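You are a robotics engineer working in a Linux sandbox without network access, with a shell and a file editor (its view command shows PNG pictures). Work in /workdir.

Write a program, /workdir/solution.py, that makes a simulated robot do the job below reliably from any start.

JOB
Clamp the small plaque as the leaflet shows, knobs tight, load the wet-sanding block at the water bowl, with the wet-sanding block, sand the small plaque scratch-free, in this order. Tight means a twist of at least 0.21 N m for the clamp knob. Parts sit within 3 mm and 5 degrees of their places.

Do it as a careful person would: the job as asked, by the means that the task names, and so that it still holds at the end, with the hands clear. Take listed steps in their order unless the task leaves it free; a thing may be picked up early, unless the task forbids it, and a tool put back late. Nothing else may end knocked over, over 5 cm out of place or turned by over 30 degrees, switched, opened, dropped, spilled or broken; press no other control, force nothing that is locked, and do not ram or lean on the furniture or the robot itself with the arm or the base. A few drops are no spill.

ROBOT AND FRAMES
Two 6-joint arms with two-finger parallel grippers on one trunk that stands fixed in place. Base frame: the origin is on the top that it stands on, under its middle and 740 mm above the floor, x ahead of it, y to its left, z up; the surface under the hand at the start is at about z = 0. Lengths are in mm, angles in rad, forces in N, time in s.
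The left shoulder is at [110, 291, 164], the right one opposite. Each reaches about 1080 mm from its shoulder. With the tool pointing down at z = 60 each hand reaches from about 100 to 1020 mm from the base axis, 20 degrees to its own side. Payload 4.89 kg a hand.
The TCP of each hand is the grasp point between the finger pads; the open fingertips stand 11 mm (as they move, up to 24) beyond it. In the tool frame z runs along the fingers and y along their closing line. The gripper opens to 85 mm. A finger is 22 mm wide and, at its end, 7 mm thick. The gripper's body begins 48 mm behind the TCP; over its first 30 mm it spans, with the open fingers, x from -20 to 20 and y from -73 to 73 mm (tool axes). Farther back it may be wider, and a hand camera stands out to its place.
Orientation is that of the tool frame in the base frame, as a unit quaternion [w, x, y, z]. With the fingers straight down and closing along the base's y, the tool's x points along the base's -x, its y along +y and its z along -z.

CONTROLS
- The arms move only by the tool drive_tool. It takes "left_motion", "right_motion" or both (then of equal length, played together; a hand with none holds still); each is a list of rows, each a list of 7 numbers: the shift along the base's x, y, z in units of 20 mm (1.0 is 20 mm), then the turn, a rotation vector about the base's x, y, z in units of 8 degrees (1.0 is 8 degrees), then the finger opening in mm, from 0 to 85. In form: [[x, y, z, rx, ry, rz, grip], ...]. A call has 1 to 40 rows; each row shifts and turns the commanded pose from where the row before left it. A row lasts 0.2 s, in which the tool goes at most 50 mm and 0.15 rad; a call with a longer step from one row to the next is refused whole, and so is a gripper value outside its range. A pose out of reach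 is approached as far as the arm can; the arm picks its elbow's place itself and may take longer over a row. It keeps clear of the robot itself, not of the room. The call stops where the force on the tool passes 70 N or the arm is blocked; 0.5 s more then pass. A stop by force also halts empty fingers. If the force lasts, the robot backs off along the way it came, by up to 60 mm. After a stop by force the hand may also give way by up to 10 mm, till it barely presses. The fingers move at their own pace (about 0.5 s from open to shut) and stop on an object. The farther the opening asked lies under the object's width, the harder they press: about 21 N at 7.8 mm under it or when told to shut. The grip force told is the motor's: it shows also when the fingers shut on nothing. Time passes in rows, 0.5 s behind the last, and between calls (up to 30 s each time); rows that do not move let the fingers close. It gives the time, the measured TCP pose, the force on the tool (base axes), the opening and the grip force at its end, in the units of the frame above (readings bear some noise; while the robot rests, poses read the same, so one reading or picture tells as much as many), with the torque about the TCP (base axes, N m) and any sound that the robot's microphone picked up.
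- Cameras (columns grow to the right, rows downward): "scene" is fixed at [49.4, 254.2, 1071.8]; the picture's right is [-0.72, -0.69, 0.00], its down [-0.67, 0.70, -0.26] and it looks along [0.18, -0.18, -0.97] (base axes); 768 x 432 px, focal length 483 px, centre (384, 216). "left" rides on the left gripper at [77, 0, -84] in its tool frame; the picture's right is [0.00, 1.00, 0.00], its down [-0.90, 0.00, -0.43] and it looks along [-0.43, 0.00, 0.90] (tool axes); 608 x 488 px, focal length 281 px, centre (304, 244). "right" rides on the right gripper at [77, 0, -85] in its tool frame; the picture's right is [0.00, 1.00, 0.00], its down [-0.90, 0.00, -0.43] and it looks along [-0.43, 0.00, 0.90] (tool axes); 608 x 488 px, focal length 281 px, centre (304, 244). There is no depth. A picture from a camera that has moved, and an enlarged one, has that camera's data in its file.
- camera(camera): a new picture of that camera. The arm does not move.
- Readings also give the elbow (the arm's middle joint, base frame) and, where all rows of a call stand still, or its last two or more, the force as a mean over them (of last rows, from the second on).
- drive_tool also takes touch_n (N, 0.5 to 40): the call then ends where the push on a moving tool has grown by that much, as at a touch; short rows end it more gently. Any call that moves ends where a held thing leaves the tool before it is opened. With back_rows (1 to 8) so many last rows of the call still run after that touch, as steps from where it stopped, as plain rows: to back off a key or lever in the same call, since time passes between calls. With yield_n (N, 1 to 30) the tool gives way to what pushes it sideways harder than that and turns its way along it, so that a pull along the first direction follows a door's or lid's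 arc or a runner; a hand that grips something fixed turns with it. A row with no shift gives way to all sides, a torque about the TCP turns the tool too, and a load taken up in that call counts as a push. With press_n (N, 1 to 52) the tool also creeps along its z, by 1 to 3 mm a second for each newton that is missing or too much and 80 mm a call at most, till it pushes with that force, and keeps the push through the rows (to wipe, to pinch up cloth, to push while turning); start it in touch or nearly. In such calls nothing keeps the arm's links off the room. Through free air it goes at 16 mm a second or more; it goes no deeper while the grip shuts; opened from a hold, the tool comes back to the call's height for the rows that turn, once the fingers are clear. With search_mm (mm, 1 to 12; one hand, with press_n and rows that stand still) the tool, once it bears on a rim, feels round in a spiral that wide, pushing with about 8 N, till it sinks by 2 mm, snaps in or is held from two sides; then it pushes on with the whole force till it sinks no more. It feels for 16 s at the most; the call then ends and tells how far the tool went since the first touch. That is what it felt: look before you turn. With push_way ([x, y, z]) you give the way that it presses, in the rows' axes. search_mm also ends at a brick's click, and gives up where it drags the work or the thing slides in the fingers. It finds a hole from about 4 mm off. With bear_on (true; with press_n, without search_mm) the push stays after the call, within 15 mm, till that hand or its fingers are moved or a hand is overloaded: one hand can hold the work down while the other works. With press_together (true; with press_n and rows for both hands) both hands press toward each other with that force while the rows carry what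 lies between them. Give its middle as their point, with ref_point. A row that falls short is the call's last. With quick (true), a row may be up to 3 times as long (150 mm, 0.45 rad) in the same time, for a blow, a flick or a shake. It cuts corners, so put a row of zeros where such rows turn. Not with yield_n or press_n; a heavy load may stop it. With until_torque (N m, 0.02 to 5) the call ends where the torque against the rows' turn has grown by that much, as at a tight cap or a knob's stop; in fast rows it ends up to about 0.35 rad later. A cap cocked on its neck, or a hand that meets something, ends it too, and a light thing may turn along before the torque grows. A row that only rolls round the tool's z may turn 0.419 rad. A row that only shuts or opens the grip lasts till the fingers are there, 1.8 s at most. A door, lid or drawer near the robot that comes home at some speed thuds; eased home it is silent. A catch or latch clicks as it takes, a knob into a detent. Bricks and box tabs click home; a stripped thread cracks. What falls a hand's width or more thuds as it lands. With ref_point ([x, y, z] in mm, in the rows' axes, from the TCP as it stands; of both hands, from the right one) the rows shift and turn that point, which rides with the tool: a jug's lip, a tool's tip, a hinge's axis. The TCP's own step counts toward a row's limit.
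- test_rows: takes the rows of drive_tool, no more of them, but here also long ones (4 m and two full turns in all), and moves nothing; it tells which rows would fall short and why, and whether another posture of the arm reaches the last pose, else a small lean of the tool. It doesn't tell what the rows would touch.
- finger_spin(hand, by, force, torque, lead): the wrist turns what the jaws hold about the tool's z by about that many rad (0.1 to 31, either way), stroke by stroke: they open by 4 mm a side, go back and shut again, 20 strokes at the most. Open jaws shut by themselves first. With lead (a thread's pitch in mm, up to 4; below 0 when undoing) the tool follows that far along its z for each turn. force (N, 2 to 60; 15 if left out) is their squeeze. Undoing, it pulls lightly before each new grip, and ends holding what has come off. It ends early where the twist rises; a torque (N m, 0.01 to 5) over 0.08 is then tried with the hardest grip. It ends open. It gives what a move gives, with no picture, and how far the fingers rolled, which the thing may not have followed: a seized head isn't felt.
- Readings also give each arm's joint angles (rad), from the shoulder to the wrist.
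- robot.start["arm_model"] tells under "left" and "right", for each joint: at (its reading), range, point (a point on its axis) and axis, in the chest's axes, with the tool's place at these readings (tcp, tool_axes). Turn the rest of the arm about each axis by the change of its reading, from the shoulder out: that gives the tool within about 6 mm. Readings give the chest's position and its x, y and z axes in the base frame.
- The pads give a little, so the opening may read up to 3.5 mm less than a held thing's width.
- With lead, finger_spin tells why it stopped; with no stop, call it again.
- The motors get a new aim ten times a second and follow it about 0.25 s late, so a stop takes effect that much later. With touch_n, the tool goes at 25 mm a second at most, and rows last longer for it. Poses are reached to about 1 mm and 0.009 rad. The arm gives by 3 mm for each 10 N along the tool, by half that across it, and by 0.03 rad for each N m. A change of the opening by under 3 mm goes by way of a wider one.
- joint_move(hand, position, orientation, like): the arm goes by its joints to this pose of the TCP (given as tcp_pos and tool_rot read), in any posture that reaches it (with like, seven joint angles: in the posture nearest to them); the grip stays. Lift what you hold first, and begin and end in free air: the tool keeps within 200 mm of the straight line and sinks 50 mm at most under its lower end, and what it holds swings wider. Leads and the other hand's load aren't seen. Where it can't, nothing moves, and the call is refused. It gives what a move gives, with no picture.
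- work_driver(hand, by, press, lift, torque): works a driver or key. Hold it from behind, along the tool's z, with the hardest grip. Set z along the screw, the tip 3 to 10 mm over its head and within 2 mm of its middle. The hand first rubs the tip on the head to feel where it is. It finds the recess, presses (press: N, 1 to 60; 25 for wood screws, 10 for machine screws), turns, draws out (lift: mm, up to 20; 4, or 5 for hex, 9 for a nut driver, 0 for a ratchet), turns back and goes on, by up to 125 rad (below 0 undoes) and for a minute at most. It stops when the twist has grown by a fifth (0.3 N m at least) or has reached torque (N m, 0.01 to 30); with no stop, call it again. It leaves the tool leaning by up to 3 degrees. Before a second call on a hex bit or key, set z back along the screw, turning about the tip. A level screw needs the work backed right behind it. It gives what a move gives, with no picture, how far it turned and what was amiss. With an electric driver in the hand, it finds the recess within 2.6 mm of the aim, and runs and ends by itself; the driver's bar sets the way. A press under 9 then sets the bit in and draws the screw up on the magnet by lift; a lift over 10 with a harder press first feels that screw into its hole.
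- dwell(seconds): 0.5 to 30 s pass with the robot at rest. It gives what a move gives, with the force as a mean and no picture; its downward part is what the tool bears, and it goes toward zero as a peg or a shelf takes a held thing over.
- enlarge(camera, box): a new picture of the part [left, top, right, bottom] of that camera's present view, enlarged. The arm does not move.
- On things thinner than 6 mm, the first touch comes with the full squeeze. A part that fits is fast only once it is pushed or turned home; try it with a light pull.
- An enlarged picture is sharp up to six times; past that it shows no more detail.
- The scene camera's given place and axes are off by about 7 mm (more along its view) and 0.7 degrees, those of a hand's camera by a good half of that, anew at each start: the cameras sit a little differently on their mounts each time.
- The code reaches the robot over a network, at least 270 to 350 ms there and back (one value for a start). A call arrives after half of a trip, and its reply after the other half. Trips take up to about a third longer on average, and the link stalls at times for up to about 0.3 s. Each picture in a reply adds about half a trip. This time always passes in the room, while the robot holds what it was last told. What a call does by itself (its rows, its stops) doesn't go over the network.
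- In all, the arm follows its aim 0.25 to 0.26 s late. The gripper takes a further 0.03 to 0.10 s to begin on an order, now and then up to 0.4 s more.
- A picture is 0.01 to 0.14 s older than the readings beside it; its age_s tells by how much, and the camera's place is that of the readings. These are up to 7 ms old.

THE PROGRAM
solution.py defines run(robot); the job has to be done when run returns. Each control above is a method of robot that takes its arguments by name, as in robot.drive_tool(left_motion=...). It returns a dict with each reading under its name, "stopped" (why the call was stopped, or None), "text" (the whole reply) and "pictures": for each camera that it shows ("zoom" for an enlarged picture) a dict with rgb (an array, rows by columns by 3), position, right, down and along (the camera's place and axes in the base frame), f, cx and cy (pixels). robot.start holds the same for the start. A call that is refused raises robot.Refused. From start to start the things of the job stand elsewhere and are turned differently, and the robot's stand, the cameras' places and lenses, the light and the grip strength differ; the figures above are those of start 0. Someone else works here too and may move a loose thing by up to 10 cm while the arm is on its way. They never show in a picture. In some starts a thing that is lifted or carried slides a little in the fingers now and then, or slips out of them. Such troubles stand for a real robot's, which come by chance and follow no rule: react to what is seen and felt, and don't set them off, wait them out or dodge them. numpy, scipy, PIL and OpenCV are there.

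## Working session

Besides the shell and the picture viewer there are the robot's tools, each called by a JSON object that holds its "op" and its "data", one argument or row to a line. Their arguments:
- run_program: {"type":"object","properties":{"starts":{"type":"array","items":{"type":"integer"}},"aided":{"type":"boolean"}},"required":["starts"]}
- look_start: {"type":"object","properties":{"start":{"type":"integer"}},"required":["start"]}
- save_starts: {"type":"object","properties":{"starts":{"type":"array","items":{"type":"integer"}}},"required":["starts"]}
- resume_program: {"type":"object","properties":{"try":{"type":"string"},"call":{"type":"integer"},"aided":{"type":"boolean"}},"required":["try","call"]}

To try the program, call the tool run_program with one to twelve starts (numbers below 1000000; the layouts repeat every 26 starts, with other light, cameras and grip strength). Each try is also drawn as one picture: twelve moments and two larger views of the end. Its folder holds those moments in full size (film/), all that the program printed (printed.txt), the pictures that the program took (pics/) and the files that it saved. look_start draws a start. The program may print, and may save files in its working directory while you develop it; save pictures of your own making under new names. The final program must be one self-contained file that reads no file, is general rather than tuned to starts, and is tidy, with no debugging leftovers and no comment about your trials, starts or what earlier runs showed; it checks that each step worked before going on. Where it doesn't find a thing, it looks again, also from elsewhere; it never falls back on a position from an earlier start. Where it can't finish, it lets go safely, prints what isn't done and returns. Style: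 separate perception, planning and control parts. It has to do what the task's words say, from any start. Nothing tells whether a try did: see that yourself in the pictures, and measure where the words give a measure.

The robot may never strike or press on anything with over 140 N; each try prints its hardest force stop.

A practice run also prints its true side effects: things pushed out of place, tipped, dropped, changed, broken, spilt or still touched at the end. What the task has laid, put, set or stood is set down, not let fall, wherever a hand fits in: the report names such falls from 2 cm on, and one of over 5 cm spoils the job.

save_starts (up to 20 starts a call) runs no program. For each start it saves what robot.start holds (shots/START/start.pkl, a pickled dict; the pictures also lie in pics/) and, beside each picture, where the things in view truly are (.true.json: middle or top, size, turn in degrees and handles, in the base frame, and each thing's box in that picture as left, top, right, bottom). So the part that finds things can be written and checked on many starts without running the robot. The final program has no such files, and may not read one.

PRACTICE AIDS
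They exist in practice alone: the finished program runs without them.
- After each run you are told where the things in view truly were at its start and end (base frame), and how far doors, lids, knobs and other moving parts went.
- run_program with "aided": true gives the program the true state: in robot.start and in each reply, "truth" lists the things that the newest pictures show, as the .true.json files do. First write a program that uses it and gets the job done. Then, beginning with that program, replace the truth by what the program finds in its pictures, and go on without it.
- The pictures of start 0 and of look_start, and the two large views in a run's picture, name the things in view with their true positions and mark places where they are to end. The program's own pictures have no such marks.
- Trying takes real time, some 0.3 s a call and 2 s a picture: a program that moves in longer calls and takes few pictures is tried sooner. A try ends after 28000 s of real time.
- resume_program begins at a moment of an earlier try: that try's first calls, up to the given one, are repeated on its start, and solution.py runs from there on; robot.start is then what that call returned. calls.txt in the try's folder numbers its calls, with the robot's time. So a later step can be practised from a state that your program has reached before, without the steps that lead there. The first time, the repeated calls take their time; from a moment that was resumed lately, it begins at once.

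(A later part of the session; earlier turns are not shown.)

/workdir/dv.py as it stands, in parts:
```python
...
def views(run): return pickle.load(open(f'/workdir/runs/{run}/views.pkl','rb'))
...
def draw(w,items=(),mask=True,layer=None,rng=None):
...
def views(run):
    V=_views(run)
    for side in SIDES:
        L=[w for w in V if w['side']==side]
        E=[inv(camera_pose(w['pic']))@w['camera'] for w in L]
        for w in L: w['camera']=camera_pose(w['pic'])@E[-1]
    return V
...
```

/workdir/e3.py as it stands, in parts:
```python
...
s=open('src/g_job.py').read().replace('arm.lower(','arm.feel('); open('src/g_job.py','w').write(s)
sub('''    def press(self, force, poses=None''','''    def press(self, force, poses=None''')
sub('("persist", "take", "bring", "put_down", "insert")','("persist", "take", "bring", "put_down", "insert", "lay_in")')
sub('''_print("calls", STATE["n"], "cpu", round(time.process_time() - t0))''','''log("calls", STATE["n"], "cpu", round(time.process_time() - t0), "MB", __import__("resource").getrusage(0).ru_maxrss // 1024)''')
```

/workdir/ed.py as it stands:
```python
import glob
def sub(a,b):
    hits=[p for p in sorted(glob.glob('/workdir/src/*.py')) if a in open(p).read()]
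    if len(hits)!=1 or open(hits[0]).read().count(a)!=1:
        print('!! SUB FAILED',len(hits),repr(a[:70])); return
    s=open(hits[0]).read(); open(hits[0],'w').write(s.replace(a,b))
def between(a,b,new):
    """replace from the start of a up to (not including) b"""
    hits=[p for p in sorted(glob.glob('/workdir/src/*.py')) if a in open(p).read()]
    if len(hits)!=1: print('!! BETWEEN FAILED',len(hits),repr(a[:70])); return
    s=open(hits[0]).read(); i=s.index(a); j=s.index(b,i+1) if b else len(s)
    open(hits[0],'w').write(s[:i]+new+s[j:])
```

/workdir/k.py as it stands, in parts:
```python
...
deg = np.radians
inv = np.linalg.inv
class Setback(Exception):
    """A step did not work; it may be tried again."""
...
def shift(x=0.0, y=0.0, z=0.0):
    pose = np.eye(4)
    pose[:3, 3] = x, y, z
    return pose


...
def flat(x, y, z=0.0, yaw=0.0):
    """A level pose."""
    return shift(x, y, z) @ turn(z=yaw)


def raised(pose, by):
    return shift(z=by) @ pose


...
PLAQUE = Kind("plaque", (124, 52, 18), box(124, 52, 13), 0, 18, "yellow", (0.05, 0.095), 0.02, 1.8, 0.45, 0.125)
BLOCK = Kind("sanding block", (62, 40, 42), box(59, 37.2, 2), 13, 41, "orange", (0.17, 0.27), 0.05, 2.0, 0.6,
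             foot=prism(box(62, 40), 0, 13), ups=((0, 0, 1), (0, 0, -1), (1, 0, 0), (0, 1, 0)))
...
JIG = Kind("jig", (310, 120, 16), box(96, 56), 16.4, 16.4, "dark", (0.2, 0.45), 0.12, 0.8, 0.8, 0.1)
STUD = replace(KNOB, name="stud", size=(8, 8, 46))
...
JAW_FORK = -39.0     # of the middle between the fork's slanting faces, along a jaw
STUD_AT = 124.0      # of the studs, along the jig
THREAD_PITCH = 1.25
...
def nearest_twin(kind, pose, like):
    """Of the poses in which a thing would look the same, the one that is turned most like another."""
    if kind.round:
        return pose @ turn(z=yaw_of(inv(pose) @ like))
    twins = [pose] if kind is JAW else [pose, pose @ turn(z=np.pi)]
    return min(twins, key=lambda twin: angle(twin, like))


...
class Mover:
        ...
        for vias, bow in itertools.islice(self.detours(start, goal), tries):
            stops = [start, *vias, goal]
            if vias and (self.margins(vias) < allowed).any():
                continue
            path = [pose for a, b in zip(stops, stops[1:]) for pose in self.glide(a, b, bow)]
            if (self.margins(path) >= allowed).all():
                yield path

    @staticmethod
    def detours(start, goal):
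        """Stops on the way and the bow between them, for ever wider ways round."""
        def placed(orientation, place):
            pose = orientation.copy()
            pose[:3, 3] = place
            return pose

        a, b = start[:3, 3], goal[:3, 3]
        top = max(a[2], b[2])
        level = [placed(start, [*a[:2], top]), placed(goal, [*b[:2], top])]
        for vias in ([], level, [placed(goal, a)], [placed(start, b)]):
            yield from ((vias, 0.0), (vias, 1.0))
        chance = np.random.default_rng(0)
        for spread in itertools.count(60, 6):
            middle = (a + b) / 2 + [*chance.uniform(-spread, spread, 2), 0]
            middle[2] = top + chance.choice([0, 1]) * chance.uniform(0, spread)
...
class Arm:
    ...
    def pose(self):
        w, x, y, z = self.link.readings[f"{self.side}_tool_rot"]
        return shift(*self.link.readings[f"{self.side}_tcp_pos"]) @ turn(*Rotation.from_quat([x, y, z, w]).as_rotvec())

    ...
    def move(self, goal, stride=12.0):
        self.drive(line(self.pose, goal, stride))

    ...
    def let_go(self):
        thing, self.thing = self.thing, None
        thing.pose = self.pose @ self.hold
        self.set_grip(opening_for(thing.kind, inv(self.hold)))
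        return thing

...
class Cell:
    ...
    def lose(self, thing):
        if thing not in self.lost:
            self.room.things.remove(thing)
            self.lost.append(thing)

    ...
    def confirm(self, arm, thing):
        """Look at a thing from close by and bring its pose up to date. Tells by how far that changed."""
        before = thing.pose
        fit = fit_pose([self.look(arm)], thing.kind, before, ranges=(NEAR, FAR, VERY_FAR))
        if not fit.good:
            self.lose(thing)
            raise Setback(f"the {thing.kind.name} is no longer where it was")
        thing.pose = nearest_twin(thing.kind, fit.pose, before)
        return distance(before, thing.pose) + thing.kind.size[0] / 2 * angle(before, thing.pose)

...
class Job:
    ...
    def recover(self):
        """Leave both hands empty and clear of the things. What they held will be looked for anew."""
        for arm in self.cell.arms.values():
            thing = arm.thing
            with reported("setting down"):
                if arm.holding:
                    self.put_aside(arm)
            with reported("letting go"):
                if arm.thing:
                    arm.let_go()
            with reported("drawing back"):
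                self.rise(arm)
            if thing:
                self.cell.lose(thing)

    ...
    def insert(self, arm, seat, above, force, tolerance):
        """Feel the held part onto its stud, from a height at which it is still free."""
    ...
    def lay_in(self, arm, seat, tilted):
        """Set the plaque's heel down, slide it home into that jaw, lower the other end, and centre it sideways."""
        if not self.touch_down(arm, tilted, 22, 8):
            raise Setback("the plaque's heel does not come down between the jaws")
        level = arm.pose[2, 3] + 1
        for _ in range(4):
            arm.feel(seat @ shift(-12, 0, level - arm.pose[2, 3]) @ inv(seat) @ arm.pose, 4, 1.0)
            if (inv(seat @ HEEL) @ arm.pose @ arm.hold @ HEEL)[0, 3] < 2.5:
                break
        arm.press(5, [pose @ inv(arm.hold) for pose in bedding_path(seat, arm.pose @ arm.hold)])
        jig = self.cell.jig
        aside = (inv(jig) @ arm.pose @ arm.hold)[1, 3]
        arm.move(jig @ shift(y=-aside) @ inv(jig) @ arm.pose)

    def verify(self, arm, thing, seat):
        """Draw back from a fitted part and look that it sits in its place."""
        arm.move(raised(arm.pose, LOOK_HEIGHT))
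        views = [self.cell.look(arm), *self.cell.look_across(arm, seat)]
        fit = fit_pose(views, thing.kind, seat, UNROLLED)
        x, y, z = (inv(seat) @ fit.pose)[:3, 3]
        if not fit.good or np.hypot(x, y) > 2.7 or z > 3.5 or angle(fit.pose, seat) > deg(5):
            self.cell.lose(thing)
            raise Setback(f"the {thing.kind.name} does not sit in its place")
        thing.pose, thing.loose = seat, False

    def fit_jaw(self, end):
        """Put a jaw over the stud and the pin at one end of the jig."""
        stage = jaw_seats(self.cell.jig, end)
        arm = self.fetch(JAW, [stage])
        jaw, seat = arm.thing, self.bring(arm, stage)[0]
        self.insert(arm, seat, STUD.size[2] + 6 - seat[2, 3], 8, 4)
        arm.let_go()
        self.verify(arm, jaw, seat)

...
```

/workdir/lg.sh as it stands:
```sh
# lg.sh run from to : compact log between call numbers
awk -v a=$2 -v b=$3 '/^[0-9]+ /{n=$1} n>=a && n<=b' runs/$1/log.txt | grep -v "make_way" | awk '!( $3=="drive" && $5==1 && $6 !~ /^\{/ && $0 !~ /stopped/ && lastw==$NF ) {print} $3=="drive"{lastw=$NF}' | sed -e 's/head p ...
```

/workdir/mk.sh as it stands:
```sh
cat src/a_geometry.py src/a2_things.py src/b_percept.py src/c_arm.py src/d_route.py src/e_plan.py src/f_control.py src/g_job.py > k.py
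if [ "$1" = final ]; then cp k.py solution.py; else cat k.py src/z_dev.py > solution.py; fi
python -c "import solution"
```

```bash
cd /workdir; grep "fit confirm sanding" runs/035_start41/log.txt | cut -c1-170; sh lg.sh 035_start41 515 627 175 | grep -v "camera\|sup 0.[0-6]" | grep "PRINT\|>>\|fit\|haze\|touch"; sed -n '/^LAYERS/,/^}/p' src/b_percept.py; sed -n '/^class Fit/,/^def too_red/p' src/b_percept.py
cat > t43.py <<'E'
from dv import *
V=views('035_start41'); W={w['n']:w for w in V}
ims=[]
P=flat(193.6,103.2,34.4,deg(-89.5))
for n in (387,421,453):
    w=W[n]; ims+= [draw(w,[(BLOCK,P)]), draw(w,[],layer='orange',rng=(0,0.5))]
cv2.imwrite('v/s.png',np.vstack([np.hstack(ims[0::2]),np.hstack(ims[1::2])]))
E
python t43.py
```

```text
  fit confirm sanding block (309.5,193.6,-0.0|17.9|0.0,0.0) -> (301.5,198.6,0.0|20.0|0.0,0.0) seen 1.00 sup 1.00 true [302.0, 199.0, 21.0] 20.0 0 mid [301.5 198.6  21. ]
  fit confirm sanding block (301.5,198.6,0.0|20.0|0.0,0.0) -> (301.2,198.5,0.0|19.7|0.0,0.0) seen 1.00 sup 1.00 true [302.0, 199.0, 21.0] 20.0 0 mid [301.2 198.5  21. ]
  fit confirm sanding block (193.6,103.2,34.4|90.5|0.0,0.0) -> (192.9,102.7,34.4|89.5|0.0,0.0) seen 1.00 sup 0.65 true [194.0, 104.0, 55.0] 91.0 0 mid [192.9 102.7  55.4]
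  fit confirm sanding block (193.6,103.3,34.4|90.5|0.0,0.0) -> (193.2,104.9,34.4|92.4|0.0,0.0) seen 1.00 sup 0.65 true [194.0, 104.0, 55.0] 91.0 0 mid [193.2 104.9  55.4]
  fit confirm sanding block (193.6,103.2,34.4|90.4|0.0,0.0) -> (193.3,102.4,34.4|90.4|0.0,0.0) seen 1.00 sup 0.66 true [194.0, 104.0, 55.0] 91.0 0 mid [193.3 102.4  55.4]
  fit confirm sanding block (193.8,103.3,34.4|90.4|0.0,0.0) -> (192.6,103.4,34.4|87.6|0.0,0.0) seen 1.00 sup 0.48 true [194.0, 104.0, 55.0] 91.0 0 mid [192.6 103.4  55.4]
  fit confirm sanding block (193.7,103.4,34.4|90.3|0.0,0.0) -> (193.6,104.5,34.4|90.6|0.0,0.0) seen 1.00 sup 0.72 true [194.0, 104.0, 55.0] 91.0 0 mid [193.6 104.5  55.4]
  fit confirm sanding block (193.6,104.5,34.4|90.6|0.0,0.0) -> (193.5,104.6,34.4|90.4|0.0,0.0) seen 1.00 sup 0.96 true [194.0, 104.0, 55.0] 91.0 0 mid [193.5 104.6  55.4]
  fit confirm sanding block (243.4,180.2,20.1|165.2|4.7,-18.7) -> (244.4,180.1,20.1|165.2|4.7,-18.7) seen 1.00 sup 0.99 true [251.0, 180.0, 40.0] 165.0 19 mid [251.3 180.
  fit confirm sanding block (244.4,180.1,20.1|165.2|4.7,-18.7) -> (244.4,180.5,20.1|165.0|4.7,-18.7) seen 1.00 sup 1.00 true [251.0, 180.0, 40.0] 165.0 19 mid [251.4 180.
  fit locate sanding block [195.6 103.9  27. ] [0.0, np.float64(16.0), np.float64(34.4)] -> (208.0,103.5,19.6|-90.5|89.1,0.6) up [-0.  1.  0.] seen 0.75 sup 0.76 true [194.0, 
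  fit locate sanding block [195.6 103.9  27. ] [0.0, np.float64(16.0), np.float64(34.4)] -> (193.7,103.4,34.4|-89.7|0.0,0.0) up [0. 0. 1.] seen 1.00 sup 0.73 true [194.0, 104.
>> take right sanding block cost 1.2 grasp (9.1,-0.0,41.9|-180.0|-0.0,-24.0)
  fit confirm sanding block (193.7,103.4,34.4|90.3|0.0,0.0) -> (193.6,104.5,34.4|90.6|0.0,0.0) seen 1.00 sup 0.72 true [194.0, 104.0, 55.0] 91.0 0
549 t1693 r 18 {'touch_n': 6} (193.5,112.2,75.2|-89.3|-0.1,-23.7) f [0.2, -0.2, 0.5] w 58.0 
  fit confirm sanding block (193.6,104.5,34.4|90.6|0.0,0.0) -> (193.5,104.6,34.4|90.4|0.0,0.0) seen 1.00 sup 0.96 true [194.0, 104.0, 55.0] 91.0 0
>> bring right 
PRINT Setback (wet the block and sand the plaque): the sanding block slipped out of the fingers.
>> search 
  fit locate sanding block [257.2 175.9  27. ] [0.0, np.float64(16.0)] -> (251.8,154.9,20.0|165.8|90.0,-0.0) up [0. 1. 0.] seen 0.62 sup 1.00 true [251.0, 180.0, 40.0] 165.0 1
  fit locate sanding block [194.9 101.1  27. ] [0.0, np.float64(16.0), np.float64(34.4)] -> (194.4,132.9,58.0|90.1|0.0,-0.0) up [-0.  0. -1.] seen 0.24 sup 1.00 true [251.0, 1
  fit locate sanding block [248.7 177.8  27. ] [0.0, np.float64(16.0)] -> (252.3,177.8,58.0|-14.2|0.0,-0.0) up [-0.  0. -1.] seen 0.43 sup 1.00 true [251.0, 180.0, 40.0] 165.0
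  fit locate sanding block [193.8 101.4  27. ] [0.0, np.float64(16.0), np.float64(34.4)] -> (214.1,121.3,76.2|105.1|23.8,78.9) up [ 0.9  0.3 -0.1] seen 0.57 sup 0.85 true [251
  fit locate sanding block [257.2 175.9  27. ] [0.0, np.float64(16.0)] -> (243.4,180.2,20.1|165.2|4.7,-18.7) up [0.3 0.1 0.9] seen 1.00 sup 0.97 true [251.0, 180.0, 40.0] 165.
>> take right sanding block cost 0.4 grasp (-4.7,0.0,41.2|0.0|0.0,-12.0)
  fit confirm sanding block (243.4,180.2,20.1|165.2|4.7,-18.7) -> (244.4,180.1,20.1|165.2|4.7,-18.7) seen 1.00 sup 0.99 true [251.0, 180.0, 40.0] 165.0 19
584 t1759 r 19 {'touch_n': 6} (261.9,178.6,57.5|165.3|4.5,-30.6) f [0.2, -0.1, 0.0] w 58.1 
  fit confirm sanding block (244.4,180.1,20.1|165.2|4.7,-18.7) -> (244.4,180.5,20.1|165.0|4.7,-18.7) seen 1.00 sup 1.00 true [251.0, 180.0, 40.0] 165.0 19
>> bring right 
  fit check_hold sanding block (312.6,461.3,72.1|79.9|-0.2,-0.1) -> (312.3,459.2,59.6|80.0|-0.2,0.6) seen 0.63 sup 1.00 true [312.0, 460.0, 81.0] 80.0 1
  fit confirm water bowl (311.9,461.2,0.0|13.1|0.0,0.0) -> (312.1,460.7,0.0|21.4|0.0,0.0) seen 0.86 sup 0.86 true [312.0, 461.0, 22.0] 54.0 0
596 t1779 r 27 {'touch_n': 3} (310.7,458.8,58.5|79.7|-0.2,-12.6) f [0.2, -0.1, 1.1] w 38.2 STOP24 touch
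>> bring right 
  fit check_hold sanding block (195.4,103.5,76.0|90.5|-0.1,0.2) -> (195.4,104.1,75.7|90.7|-0.1,-0.8) seen 0.63 sup 1.00 true [196.0, 105.0, 97.0] 91.0 1
604 t1793 r 11 {'touch_n': 3} (195.7,102.0,88.2|90.4|-0.1,-11.6) f [0.2, 0.3, 1.1] w 38.2 STOP8 touch
>> put_down right 
>> bring right 
  fit check_hold sanding block (301.5,197.6,71.2|20.2|-0.0,0.1) -> (301.8,197.8,71.2|20.1|0.0,-0.1) seen 0.63 sup 1.00 true [302.0, 198.0, 93.0] 20.0 0
618 t1833 r 27 {'touch_n': 3} (299.0,196.9,53.6|19.9|0.1,-11.2) f [-0.7, -0.4, 1.0] w 38.2 STOP24 touch
  haze 0.0
>> persist put the block back 
LAYERS = {
    "colour": lambda r, g, b: np.stack([r, g, b], -1),
    "light": lambda r, g, b: np.log((r + g + b) / 3 + 0.1),
    "dark": lambda r, g, b: -np.log(np.max([r, g, b], axis=0) + 0.25),
    "blue": lambda r, g, b: (b - r) / (b + r + 0.2),
    "yellow": lambda r, g, b: np.maximum((r + g - 2 * b) / (r + g + 2 * b + 0.2), -0.02),
    "orange": lambda r, g, b: np.maximum((r - b) / (r + b + 0.2), 0.0),
    "red": lambda r, g, b: (r - g) / (r + g + 0.1)}


class View:
    """A picture with its camera's pose, balanced so that the table is about 1 in each colour."""

    def __init__(self, picture, camera):
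        self.camera = camera
        self.focal = float(picture["f"])
        self.centre = np.array([picture["cx"], picture["cy"]], float) - 0.5
        rgb = np.asarray(picture["rgb"], np.float32)[..., :3]
        self.rgb = cv2.GaussianBlur(rgb, (0, 0), 0.7) / table_colour(rgb)
        self.hidden, self.ruled_out = np.zeros((2, *rgb.shape[:2]), np.uint8)

    def features(self):
        grey = np.clip(150 * (self.rgb.mean(2) + 0.1), 0, 255).astype(np.uint8)
        spots, marks = cv2.SIFT_create(contrastThreshold=0.015).detectAndCompute(grey, 1 - self.hidden)
        return np.array([spot.pt for spot in spots]).reshape(-1, 2), marks

    def pixels(self, local):
        """The pixels of points that are given in the camera's frame."""
        return self.centre + self.focal * local[..., :2] / np.maximum(local[..., 2:], 1.0)

    def project(self, points):
        return self.pixels(apply(inv(self.camera), points))

    def rays(self, pixels):
        local = np.concatenate([(pixels - self.centre) / self.focal, np.ones((len(pixels), 1))], 1)
        return unit(local @ self.camera[:3, :3].T)

    def sample(self, layer, pixels, skip=0):
        """A layer's values at a grid of pixels; NaN outside the picture, where it is hidden and in the mask skip."""
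        u, v = (np.clip(pixels[..., k], -9, 9999).astype(np.float32) for k in (0, 1))
        values = LAYERS[layer](*np.moveaxis(cv2.remap(self.rgb, u, v, cv2.INTER_LINEAR), -1, 0))
        values[cv2.remap(self.hidden | skip, u, v, cv2.INTER_NEAREST, borderValue=1) > 0] = np.nan
        return values

    def plan(self, layer, xs, ys, z, frame=np.eye(4), skip=0):
        """A layer as it would look from straight above, on a level at height z; rows run along y."""
        x, y = np.meshgrid(xs, ys)
        return self.sample(layer, self.project(apply(frame, np.stack([x, y, np.full_like(x, z)], -1))), skip)

    def paint(self, mask, points):
        """Fill the picture of a convex body in a mask."""
        local = apply(inv(self.camera), points)
        pairs = [(a, b) for a in local[local[:, 2] >= 10] for b in local[local[:, 2] < 10]]
        cuts = [a + (b - a) * (10 - a[2]) / (b[2] - a[2]) for a, b in pairs]
        local = np.array([*local[local[:, 2] >= 10], *cuts])
        if len(local) > 2:
            corners = np.clip(self.pixels(local), -2e4, 2e4).round().astype(np.int32)
            cv2.fillConvexPoly(mask, cv2.convexHull(corners), 1)

    def hide(self, points):
        """Mark a body that stands in front of the things."""
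        self.paint(self.hidden, points)

    def rule_out(self, points):
        """Mark a body in whose picture no thing is to be looked for."""
        self.paint(self.ruled_out, points)

    def hide_spheres(self, spheres):
        for *centre, radius in spheres:
            sight = unit(centre - self.camera[:3, 3])
            side = unit(np.cross(sight, [0.3, 0.5, 0.8]))
            self.hide(centre + circle(1.08 * radius, 12) @ np.array([side, np.cross(sight, side)]))


def camera_pose(picture):
    pose = np.eye(4)
    axes = np.array([picture[key] for key in ("right", "down", "along")], float).T
    pose[:3, :3] = Rotation.from_matrix(axes).as_matrix()
    pose[:3, 3] = picture["position"]
    return pose


def table_colour(rgb):
    """The colour of the plain, light surfaces that fill most of a picture."""
    pixels = rgb[::4, ::4].reshape(-1, 3) + 1
    grey = pixels.mean(1)
    plain = np.ptp(pixels, axis=1) < 0.42 * grey
    light = grey > 0.45 * np.percentile(grey, 90)
    chosen = pixels[plain & light] if (plain & light).sum() > 200 else pixels
    shade = np.median(chosen / chosen.mean(1, keepdims=True), axis=0)
    return (shade * np.median(chosen.mean(1))).astype(np.float32)


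@dataclass
class Fit:
    """A pose found in pictures: the share of the outline that is in sight, and of that, the share that fits."""
    kind: Kind
    pose: np.ndarray
    seen: float
    support: float

    @property
    def good(self):
        return self.seen >= 0.3 and self.support >= 0.7

    @property
    def sure(self):
        return self.seen >= 0.4 and self.support >= self.kind.least_support

    @property
    def merit(self):
        return self.support * np.sqrt(self.seen)


def find_edges(view, kind, local, reach):
    """Search across a kind's silhouette, posed at local in the camera's frame, for the edge in the picture."""
    eye = inv(local)[:3, 3]
    points, ways, normals = kind.silhouette(eye)
    pixels = view.pixels(apply(local, points))
    along = unit(view.pixels(apply(local, points + 0.1 * ways)) - pixels)
    across = np.stack([along[:, 1], -along[:, 0]], 1)
    outward = view.pixels(apply(local, points + 0.1 * normals)) - pixels
    across *= np.sign((across * outward).sum(1, keepdims=True))
    scale = view.focal / max(local[2, 3], 40.0)
    span = np.ceil(max(reach * scale, 2.0)) + 1
    steps = np.arange(-span, span + 0.1, 0.5)
    profile = view.sample(kind.layer, pixels[:, None] + across[:, None] * steps[:, None])
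    visible = np.isfinite(profile[:, np.abs(steps) <= 2]).all(1)
    if kind.foot is not None and unit(eye)[2] < 0.5:
        foot = cv2.convexHull(view.pixels(apply(local, kind.foot)).astype(np.float32))
        visible &= [cv2.pointPolygonTest(foot, tuple(pixel), False) < 0 for pixel in pixels]
    drop, steps = np.nan_to_num(profile[:, :-4] - profile[:, 4:]), steps[2:-2]
    best = (drop * (1 - 0.3 * np.abs(steps) / span)).argmax(1)
    strength = drop[np.arange(len(best)), best]
    weight = np.clip(drop - 0.6 * strength[:, None], 0, None) * (np.abs(steps - steps[best, None]) <= 2)
    offset = (weight * steps).sum(1) / np.maximum(weight.sum(1), 1e-9)
    found = visible & (strength > kind.contrast)
    pixels = sharpen(view, pixels + across * offset[:, None], across)
    return Edges(points[found], pixels[found], across[found], visible.sum(), len(points), max(1.0, kind.slack * scale))


def sharpen(view, pixels, across):
    """Move edge points to where the colours of both sides are mixed half and half."""
    steps = np.arange(-3, 3.1, 0.5)
    colours = view.sample("colour", pixels[:, None] + across[:, None] * steps[:, None])
    step = colours[:, :1] - colours[:, -1:]
    share = ((colours - colours[:, -1:]) * step).sum(-1) / ((step ** 2).sum(-1) + 1e-4)
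    offset = np.nan_to_num(0.5 * (np.clip(share, 0, 1) - 0.5).sum(1))
    return pixels + across * np.clip(offset, -1.5, 1.5)[:, None]


@dataclass
class Edges:
    """Points of a silhouette with the pixels at which the picture shows an edge for them."""
    points: np.ndarray
    pixels: np.ndarray
    across: np.ndarray
    visible: int
    total: int
    tolerance: float

    def misses(self, view, local):
        return ((view.pixels(apply(local, self.points)) - self.pixels) * self.across).sum(1)


def align(views, kind, seen_as, sigma, reaches):
    """Adjust parameters, each with a prior of zero and sigma, till the outline lies on the pictures' edges.

    seen_as(parameters) gives the thing's pose in each view's camera frame.
    """
    sigma = np.asarray(sigma, float)
    scaled = np.zeros(np.count_nonzero(sigma))
    spread = np.diag(sigma)[:, sigma > 0]

    def misses(values):
        return np.concatenate([e.misses(view, local) for e, view, local in zip(edges, views, seen_as(spread @ values))])

    for reach in reaches:
        edges = [find_edges(view, kind, local, reach) for view, local in zip(views, seen_as(spread @ scaled))]
        tolerance = np.concatenate([np.full(len(e.points), e.tolerance) for e in edges])
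        for softness in (reach, reach / 2, 0.5, 0.5):
            miss = misses(scaled)
            slopes = np.stack([(misses(scaled + 1e-4 * step) - miss) / 1e-4 for step in np.eye(len(scaled))], 1)
            weighted = slopes.T / (1 + (miss / (softness * tolerance)) ** 2)
            scaled = scaled - np.linalg.solve(weighted @ slopes + np.eye(len(scaled)), weighted @ miss + scaled)
    visible = sum(e.visible for e in edges)
    support = (np.abs(misses(scaled)) < tolerance).sum() / max(visible, 1)
    return spread @ scaled, visible / sum(e.total for e in edges), support


ON_A_LEVEL = (20, 20, 0, 0, 0, 0.3)
ANYHOW = (20, 20, 20, 0.3, 0.3, 0.3)
UNROLLED = (20, 20, 20, 0.005, 0.3, 0.3)
ON_ITS_PINS = (1.5, 1.5, 0, 0, 0, 0.04)
IN_THE_FINGERS = (6, 0.5, 4, 0.005, 0.12, 0.01)
NEAR, FAR, VERY_FAR = (2, 2, 2), (8, 5, 3, 2), (14, 8, 4, 2)    # how far each round of a fit looks for edges


def fit_pose(views, kind, pose, sigma=ON_A_LEVEL, frame=None, ranges=(NEAR, FAR)):
    """Refine a pose. It may change by about sigma along and about the axes of frame (else level ones in its middle)."""
    if frame is None:
        frame = flat(*apply(pose, kind.middle), yaw_of(pose))
    rest = inv(frame) @ pose
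    cameras = [inv(view.camera) @ frame for view in views]

    def seen_as(step):
        moved = twist(step) @ rest
        return [camera @ moved for camera in cameras]

    results = [align(views, kind, seen_as, sigma, reaches) for reaches in ranges]
    step, seen, support = max(results, key=lambda result: result[2])
    return Fit(kind, frame @ twist(step) @ rest, seen, support)


def calibrate(views, jig):
    """Find how a camera's mount is off, and the jig's pose, from views of the jig's pad."""
    def seen_as(step):
        return [inv(view.camera @ twist(step[:6])) @ jig @ flat(step[6], step[7], 0, step[8]) for view in views]
< truncated lines 261-328 >
...cv2.MORPH_OPEN, np.ones((3, 3)))
    count, labels, sizes, middles = cv2.connectedComponentsWithStats(above)
    for label in range(1, count):
        if sizes[label, cv2.CC_STAT_AREA] > 30:
            apart = cv2.distanceTransform((labels != label).astype(np.uint8), cv2.DIST_L2, 3)
            inside = np.median(plan[apart == 0])
            around = np.percentile(np.nan_to_num(plan[(apart > 1.5) & (apart < 4)], nan=inside), 65)
            yield middles[label], sizes[label, cv2.CC_STAT_AREA], inside - around


def sightings(view, kind, area):
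    """Places on the lines of sight to whatever has about a kind's colour and size, the most distinct first."""
    if kind in (JIG, BOWL):
        return [apply(fit.pose, kind.middle) for fit in detect(view, kind, area)]
    xs, ys = grid(area)
    plan = view.plan(kind.layer, xs, ys, kind.middle[2], skip=view.ruled_out)
    plan[too_red(view, kind, xs, ys) & np.isfinite(plan)] = 0
    found = [blob for shade in kind.shades or [np.mean(kind.levels)] for blob in blobs(plan, shade)]
    places = []
    for (u, v), cells, distinctness in sorted(found, key=lambda blob: -blob[2]):
        place = np.array([xs[0] + CELL * u, ys[0] + CELL * v, kind.middle[2]])
        fitting = 0.25 < cells * CELL ** 2 / (kind.size[0] * kind.size[1]) < 2.5 and distinctness > 2 * kind.contrast
        if fitting and all(np.linalg.norm(place - other) > 20 for other in places):
            places.append(place)
    return places


def triangulate(views, kind, near):
    """The point at which the views' lines of sight to a thing near a place meet."""
    weights, pulls = [0.01 * np.eye(3)], [0.01 * near]
    for view in views:
        places = sightings(view, kind, (near[0] - 40, near[0] + 40, near[1] - 40, near[1] + 40))
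        for place in sorted(places, key=lambda place: np.linalg.norm(place - near))[:1]:
            if np.linalg.norm(place - near) < 60:
                sight = unit(place - view.camera[:3, 3])
                weights.append(np.eye(3) - np.outer(sight, sight))
                pulls.append(weights[-1] @ place)
    return np.linalg.solve(np.sum(weights, 0), np.sum(pulls, 0))


def foot_darkness(views, fit):
    """How dark the views are where a fit puts the thing's dark foot."""
    if fit.kind.foot is None:
        return 0.0
    middle = fit.kind.foot.mean(0)
    points = apply(fit.pose, middle + 0.7 * (fit.kind.foot - middle))[None]
    return float(np.mean([np.nan_to_num(view.sample("dark", view.project(points))) for view in views]))


def locate(views, kind, near, levels):
    """The best fit of a thing near a place: in any attitude, on one of some levels or leaning on something."""
    def worth(fit):
        return fit.support + 0.3 * foot_darkness(views, fit) + 0.02 * min(kind.lowest(fit.pose) + 2, 0)

    def best_leaning(poses):
        return max((fit_pose(views, kind, pose, ANYHOW, ranges=[FAR, VERY_FAR]) for pose in poses), key=worth)

    x, y, z = triangulate(views, kind, near)
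    fits = []
    for up in kind.ups:
        resting = kind.resting(up)
        level = min(levels, key=lambda level: abs(level + apply(resting, kind.middle)[2] - z))
        yaws = [0] if kind.round and abs(up[2]) == 1 else deg(np.arange(0, 360, 30))
        trials = [fit_pose(views, kind, flat(x, y, level, yaw) @ resting, ranges=[VERY_FAR]) for yaw in yaws]
        fits += sorted(trials, key=worth)[-4 // len(kind.ups):]
    lying = max(fits, key=worth)
    if kind in (JIG, BOWL):
        return lying
    leaning = best_leaning(fit.pose for fit in fits)
    if kind.foot is not None:
        leaning = best_leaning([leaning.pose, leaning.pose @ shift(*2 * kind.middle) @ turn(x=np.pi)])
    return leaning if worth(leaning) > worth(lying) + 0.08 else lying


def fit_held(view, kind, tool, hold):
    """The best fit of a thing that may have slid or swung between the fingers."""
    fits = []
    for aside, out, swing in itertools.product((0, -9, 9), (0, 8), deg([0, -7, 7, -15, 15])):
        fits.append(fit_pose([view], kind, tool @ shift(aside, 0, out) @ turn(y=swing) @ hold, IN_THE_FINGERS, tool))
        if fits[-1].good and fits[-1].support >= 0.85:
            break
    return max(fits, key=lambda fit: fit.merit)


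def nearest_twin(kind, pose, like):
    """Of the poses in which a thing would look the same, the one that is turned most like another."""
    if kind.round:
        return pose @ turn(z=yaw_of(inv(pose) @ like))
    twins = [pose] if kind is JAW else [pose, pose @ turn(z=np.pi)]
    return min(twins, key=lambda twin: angle(twin, like))


def best_attested(fits):
    """The best fit of each thing among fits from several views, the best attested thing first."""
    groups = []
    for fit in sorted(fits, key=lambda fit: -fit.merit):
        same = [group for group in groups if distance(group[0].pose, fit.pose) < 0.8 * fit.kind.size[1]]
        if same:
            same[0].append(fit)
        else:
            groups.append([fit])
    return [group[0] for group in sorted(groups, key=lambda group: -sum(fit.merit ** 4 for fit in group))]


def find_wall(view):
    """The y at which the light table ends at the dark side wall, or None."""
    ys = view.camera[1, 3] + np.arange(-30, 400, 2.0)
    plan = view.plan("light", np.arange(0, 720, 6.0), ys, 0.0)
    steps = [row[np.isfinite(row)] for row in plan[:-12] - plan[12:]]
    score = np.convolve([np.percentile(row, 30) if len(row) > 25 else 0.0 for row in steps], np.ones(9) / 9, "same")
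    return float(ys[score.argmax() + 6]) if score.max() > 0.2 else None


def raised_points(one, two):
    """Points in space that two views both show, found by matching their features."""
    (spots_one, marks_one), (spots_two, marks_two) = one.features, two.features
    if min(len(spots_one), len(spots_two)) < 10:
        return np.zeros((0, 3))
    matches = [a for a, b in cv2.BFMatcher().knnMatch(marks_one, marks_two, k=2) if a.distance < 0.8 * b.distance]
    first = one.rays(spots_one[[match.queryIdx for match in matches]])
    second = two.rays(spots_two[[match.trainIdx for match in matches]])
    base = two.camera[:3, 3] - one.camera[:3, 3]
    cosine = np.minimum((first * second).sum(1), 0.9999)
    depth_one = (first @ base - cosine * (second @ base)) / (1 - cosine ** 2)
    depth_two = (cosine * (first @ base) - second @ base) / (1 - cosine ** 2)
    a, b = one.camera[:3, 3] + first * depth_one[:, None], two.camera[:3, 3] + second * depth_two[:, None]
    sound = (np.linalg.norm(a - b, axis=1) < 8) & (np.minimum(depth_one, depth_two) > 0) & (cosine < 0.99)
    return ((a + b) / 2)[sound & (a[:, 2] > 20)]


def find_leaflet(views):
    """The standing leaflet, from the points of its print, or None."""
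    points = np.concatenate([raised_points(*pair) for pair in itertools.combinations(views, 2)])
    points = points[(points[:, 2] < Leaflet.HEIGHT) & (points[:, 0] > 300)]
    inliers, pose = points[:0], None
    for yaw in deg(np.arange(-30, 31)):
        local = apply(turn(z=-yaw), points)
        feet = local[:, 0] - local[:, 2] * np.tan(Leaflet.LEAN)
        alike = (np.abs(feet - feet[:, None]) < 6) & (np.abs(local[:, 1] - local[:, 1, None]) < 330)
        if alike.size and alike.sum(1).max() > len(inliers):
            chosen = alike[alike.sum(1).argmax()]
            inliers, pose = local[chosen], turn(z=yaw) @ shift(np.median(feet[chosen]))
    if len(inliers) < 15:
        return None
    low, high = np.sort(inliers[:, 1])[[1, -2]]
    return Leaflet(pose @ shift(y=(low + high) / 2), max(0.0, Leaflet.WIDTH - (high - low)) / 2)


def find_cloth(views, area):
    """The places in an area that something strongly red covers in each view that shows them."""
    xs, ys = np.arange(*area[:2], 6.0), np.arange(*area[2:], 6.0)
    reds = np.array([view.plan("red", xs, ys, 4.0) for view in views])
    rows, columns = np.nonzero((reds > 0.25).any(0) & ~(reds < 0.15).any(0))
    return np.column_stack([xs[columns], ys[rows]])


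def bare_table(views, pose, half):
    """Whether a square round a pose looked like bare table in the views."""
    steps = np.arange(-half, half + 1, 8.0)
    bare = np.zeros((len(steps),) * 2, bool)
    for view in views:
        blue, red, light = (view.plan(layer, steps, steps, 0.0, pose) for layer in ("blue", "red", "light"))
        bare |= (np.abs(blue) < 0.07) & (np.abs(red) < 0.06) & (light > -0.6)
    return bare.mean() > 0.97


def haze_share(views, pose):
    """The share of the plaque's top that no view shows as clear amber; scratched resin looks pale."""
    xs, ys = np.arange(-58, 59, 2.0), np.arange(-22, 23, 2.0)
    top = np.abs(xs) + np.abs(ys[:, None]) < 70
    amber = np.max([np.nan_to_num(view.plan("yellow", xs, ys, PLAQUE.high, pose)) for view in views], axis=0)
    return float((amber[top] < 0.2).mean())
class Fit:
    """A pose found in pictures: the share of the outline that is in sight, and of that, the share that fits."""
    kind: Kind
    pose: np.ndarray
    seen: float
    support: float

    @property
    def good(self):
        return self.seen >= 0.3 and self.support >= 0.7

    @property
    def sure(self):
        return self.seen >= 0.4 and self.support >= self.kind.least_support

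    @property
    def merit(self):
        return self.support * np.sqrt(self.seen)


def find_edges(view, kind, local, reach):
    """Search across a kind's silhouette, posed at local in the camera's frame, for the edge in the picture."""
    eye = inv(local)[:3, 3]
    points, ways, normals = kind.silhouette(eye)
    pixels = view.pixels(apply(local, points))
    along = unit(view.pixels(apply(local, points + 0.1 * ways)) - pixels)
    across = np.stack([along[:, 1], -along[:, 0]], 1)
    outward = view.pixels(apply(local, points + 0.1 * normals)) - pixels
    across *= np.sign((across * outward).sum(1, keepdims=True))
    scale = view.focal / max(local[2, 3], 40.0)
    span = np.ceil(max(reach * scale, 2.0)) + 1
    steps = np.arange(-span, span + 0.1, 0.5)
    profile = view.sample(kind.layer, pixels[:, None] + across[:, None] * steps[:, None])
    visible = np.isfinite(profile[:, np.abs(steps) <= 2]).all(1)
    if kind.foot is not None and unit(eye)[2] < 0.5:
        foot = cv2.convexHull(view.pixels(apply(local, kind.foot)).astype(np.float32))
        visible &= [cv2.pointPolygonTest(foot, tuple(pixel), False) < 0 for pixel in pixels]
    drop, steps = np.nan_to_num(profile[:, :-4] - profile[:, 4:]), steps[2:-2]
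    best = (drop * (1 - 0.3 * np.abs(steps) / span)).argmax(1)
    strength = drop[np.arange(len(best)), best]
    weight = np.clip(drop - 0.6 * strength[:, None], 0, None) * (np.abs(steps - steps[best, None]) <= 2)
    offset = (weight * steps).sum(1) / np.maximum(weight.sum(1), 1e-9)
    found = visible & (strength > kind.contrast)
    pixels = sharpen(view, pixels + across * offset[:, None], across)
    return Edges(points[found], pixels[found], across[found], visible.sum(), len(points), max(1.0, kind.slack * scale))


def sharpen(view, pixels, across):
    """Move edge points to where the colours of both sides are mixed half and half."""
    steps = np.arange(-3, 3.1, 0.5)
    colours = view.sample("colour", pixels[:, None] + across[:, None] * steps[:, None])
    step = colours[:, :1] - colours[:, -1:]
    share = ((colours - colours[:, -1:]) * step).sum(-1) / ((step ** 2).sum(-1) + 1e-4)
    offset = np.nan_to_num(0.5 * (np.clip(share, 0, 1) - 0.5).sum(1))
    return pixels + across * np.clip(offset, -1.5, 1.5)[:, None]


@dataclass
class Edges:
    """Points of a silhouette with the pixels at which the picture shows an edge for them."""
    points: np.ndarray
    pixels: np.ndarray
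    across: np.ndarray
    visible: int
    total: int
    tolerance: float

    def misses(self, view, local):
        return ((view.pixels(apply(local, self.points)) - self.pixels) * self.across).sum(1)


def align(views, kind, seen_as, sigma, reaches):
    """Adjust parameters, each with a prior of zero and sigma, till the outline lies on the pictures' edges.

    seen_as(parameters) gives the thing's pose in each view's camera frame.
    """
    sigma = np.asarray(sigma, float)
    scaled = np.zeros(np.count_nonzero(sigma))
    spread = np.diag(sigma)[:, sigma > 0]

    def misses(values):
        return np.concatenate([e.misses(view, local) for e, view, local in zip(edges, views, seen_as(spread @ values))])

    for reach in reaches:
        edges = [find_edges(view, kind, local, reach) for view, local in zip(views, seen_as(spread @ scaled))]
        tolerance = np.concatenate([np.full(len(e.points), e.tolerance) for e in edges])
        for softness in (reach, reach / 2, 0.5, 0.5):
            miss = misses(scaled)
            slopes = np.stack([(misses(scaled + 1e-4 * step) - miss) / 1e-4 for step in np.eye(len(scaled))], 1)
            weighted = slopes.T / (1 + (miss / (softness * tolerance)) ** 2)
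            scaled = scaled - np.linalg.solve(weighted @ slopes + np.eye(len(scaled)), weighted @ miss + scaled)
    visible = sum(e.visible for e in edges)
    support = (np.abs(misses(scaled)) < tolerance).sum() / max(visible, 1)
    return spread @ scaled, visible / sum(e.total for e in edges), support


ON_A_LEVEL = (20, 20, 0, 0, 0, 0.3)
ANYHOW = (20, 20, 20, 0.3, 0.3, 0.3)
UNROLLED = (20, 20, 20, 0.005, 0.3, 0.3)
ON_ITS_PINS = (1.5, 1.5, 0, 0, 0, 0.04)
IN_THE_FINGERS = (6, 0.5, 4, 0.005, 0.12, 0.01)
NEAR, FAR, VERY_FAR = (2, 2, 2), (8, 5, 3, 2), (14, 8, 4, 2)    # how far each round of a fit looks for edges


def fit_pose(views, kind, pose, sigma=ON_A_LEVEL, frame=None, ranges=(NEAR, FAR)):
    """Refine a pose. It may change by about sigma along and about the axes of frame (else level ones in its middle)."""
    if frame is None:
        frame = flat(*apply(pose, kind.middle), yaw_of(pose))
    rest = inv(frame) @ pose
    cameras = [inv(view.camera) @ frame for view in views]

    def seen_as(step):
        moved = twist(step) @ rest
        return [camera @ moved for camera in cameras]

    results = [align(views, kind, seen_as, sigma, reaches) for reaches in ranges]
    step, seen, support = max(results, key=lambda result: result[2])
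    return Fit(kind, frame @ twist(step) @ rest, seen, support)


def calibrate(views, jig):
    """Find how a camera's mount is off, and the jig's pose, from views of the jig's pad."""
    def seen_as(step):
        return [inv(view.camera @ twist(step[:6])) @ jig @ flat(step[6], step[7], 0, step[8]) for view in views]

    step, seen, support = align(views, JIG, seen_as, [4, 4, 4, 0.01, 0.01, 0.01, 10, 10, 0.1], (12, 8, 4, 2, 2))
    return twist(step[:6]), Fit(JIG, jig @ flat(step[6], step[7], 0, step[8]), seen, support)


CELL = 2.5


def grid(area):
    """The xs and ys of a plan's cells over an area (x from, x to, y from, y to) and some way round it."""
    return np.arange(area[0] - 80, area[1] + 80, CELL), np.arange(area[2] - 80, area[3] + 80, CELL)


def too_red(view, kind, xs, ys):
```

View /workdir/v/s.png

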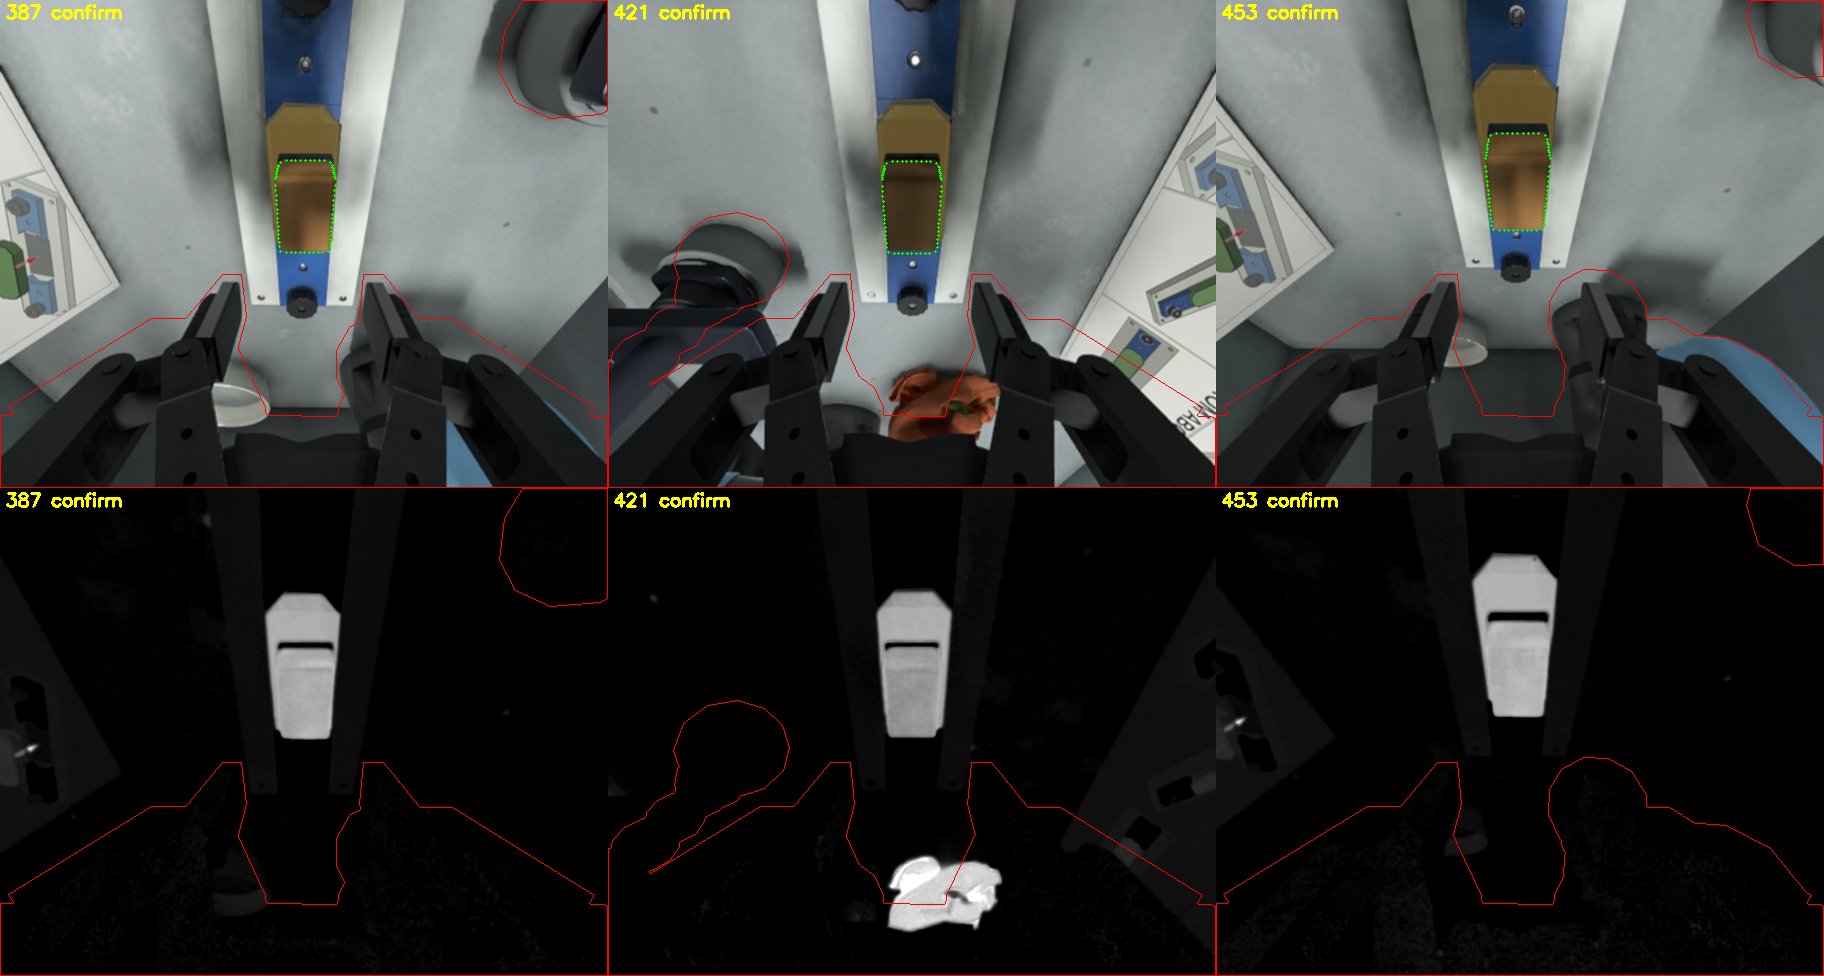

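```bash
cd /workdir; cat > e10.py <<'E'
import sys; sys.path.insert(0,'/workdir')
from ed import *
sub('''        """Look at a thing from close by and bring its pose up to date. Tells by how far that changed."""
''','''        """Look at a thing from close by and bring its pose up to date. Tells by how far that changed.

        The more often a search has led to the thing, the poorer a fit will do.
        """
''')
sub('''        if not fit.good:
            self.lose(thing)
            raise Setback(f"the {thing.kind.name} is no longer where it was")''','''        if fit.seen < 0.3 or fit.support < np.clip(0.8 - 0.1 * thing.fumbles, 0.5, 0.7):
            self.lose(thing)
            raise Setback(f"the {thing.kind.name} is no longer where it was")''')
sub('''        """Set the plaque's heel down, slide it home into that jaw, lower the other end, and centre it sideways."""''',
'''        """Set the plaque's heel down, slide it home into that jaw and lower the other end."""''')
sub('''        jig = self.cell.jig
        aside = (inv(jig) @ arm.pose @ arm.hold)[1, 3]
        arm.move(jig @ shift(y=-aside) @ inv(jig) @ arm.pose)
''','')
sub('''    def verify(self, arm, thing, seat):
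''','''    @staticmethod
    def release_at(arm, place):
        """Slide a part that has come to rest to a place within its play, and let go of it."""
        goal = place @ inv(arm.hold)
        arm.move(raised(goal, arm.pose[2, 3] - goal[2, 3]))
        arm.let_go()

    def verify(self, arm, thing, seat):
''')
sub('''        """Put a jaw over the stud and the pin at one end of the jig."""''','''        """Put a jaw over the stud and the pin at one end of the jig, and draw it outwards to make room."""''')
sub('''        self.insert(arm, seat, STUD.size[2] + 6 - seat[2, 3], 8, 4)
        arm.let_go()
''','''        self.insert(arm, seat, STUD.size[2] + 6 - seat[2, 3], 8, 4)
        self.release_at(arm, seat @ shift(JAW_PLAY))
''')
sub('''        arm.let_go()
        self.verify(arm, plaque, nearest_twin(PLAQUE, raised(self.cell.jig, JIG.high), seat))
''','''        centre = nearest_twin(PLAQUE, raised(self.cell.jig, JIG.high), seat)
        self.release_at(arm, centre)
        self.verify(arm, plaque, centre)
''')
sub('''STUD_AT = 124.0 ''','''JAW_PLAY = 1.2       # by which a jaw can shift on its stud and pin, either way
STUD_AT = 124.0 ''')
E
python e10.py; sh mk.sh; grep -h "rose to the torque" runs/035_*/log.txt runs/029_*/log.txt | sed -e 's/.*} (\([-0-9.]*\),\([-0-9.]*\),\([-0-9.]*\)|.* f \(\[[^]]*\]\).*/\3 \4/' | sort -n | tr '\n' ';'; sed -n 178,182p runs/035_start41/calls.txt
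```

```text
54.3 [0.5, 0.1, 0.0];58.4 [-0.1, -0.1, -0.3];58.4 [-0.1, -0.9, 0.5];58.5 [0.3, 0.0, 0.5];58.6 [0.0, 0.5, 0.3];58.6 [0.4, 0.3, -0.2];58.8 [0.0, -0.4, 0.4];59.0 [-0.4, -0.1, -0.6];59.0 [0.1, -0.2, -0.4];59.3 [-0.1, 1.2, -0.3];59.3 [0.4, -0.3, 0.0];59.7 [-0.6, -0.2, -0.1];59.8 [-0.9, 0.3, -0.3];59.8 [0.1, 0.5, 0.0];60.2 [-0.4, 0.3, 0.7];60.3 [0.1, -1.4, -0.3];60.5 [0.2, 0.2, -0.9];60.6 [-0.4, -0.1, -0.1];60.7 [-0.2, -0.1, -0.2];60.8 [0.7, 0.0, -0.6];61.0 [0.7, -0.7, -1.2];61.2 [0.8, 0.0, 1.0];61.2 [1.2, -0.5, -0.6];61.3 [-0.2, 0.2, 0.2];61.3 [0.1, -0.2, 0.5];61.3 [0.1, 0.5, 0.6];61.6 [-0.6, 0.3, 0.3];61.6 [0.5, 0.1, 0.0];61.7 [0.6, -0.2, -0.6];61.8 [0.7, -0.8, 0.2];62.5 [-0.8, 0.0, -0.1];62.7 [-0.3, -0.1, -0.2];63.2 [-0.6, -0.8, 0.6];63.6 [0.2, -0.8, -0.4];64.0 [0.0, 0.1, 0.5];64.3 [0.5, -0.4, -1.4];178 546.1 s finger_spin
179 606.6 s finger_spin
180 625.7 s finger_spin
181 691.1 s finger_spin
182 763.8 s finger_spin
```

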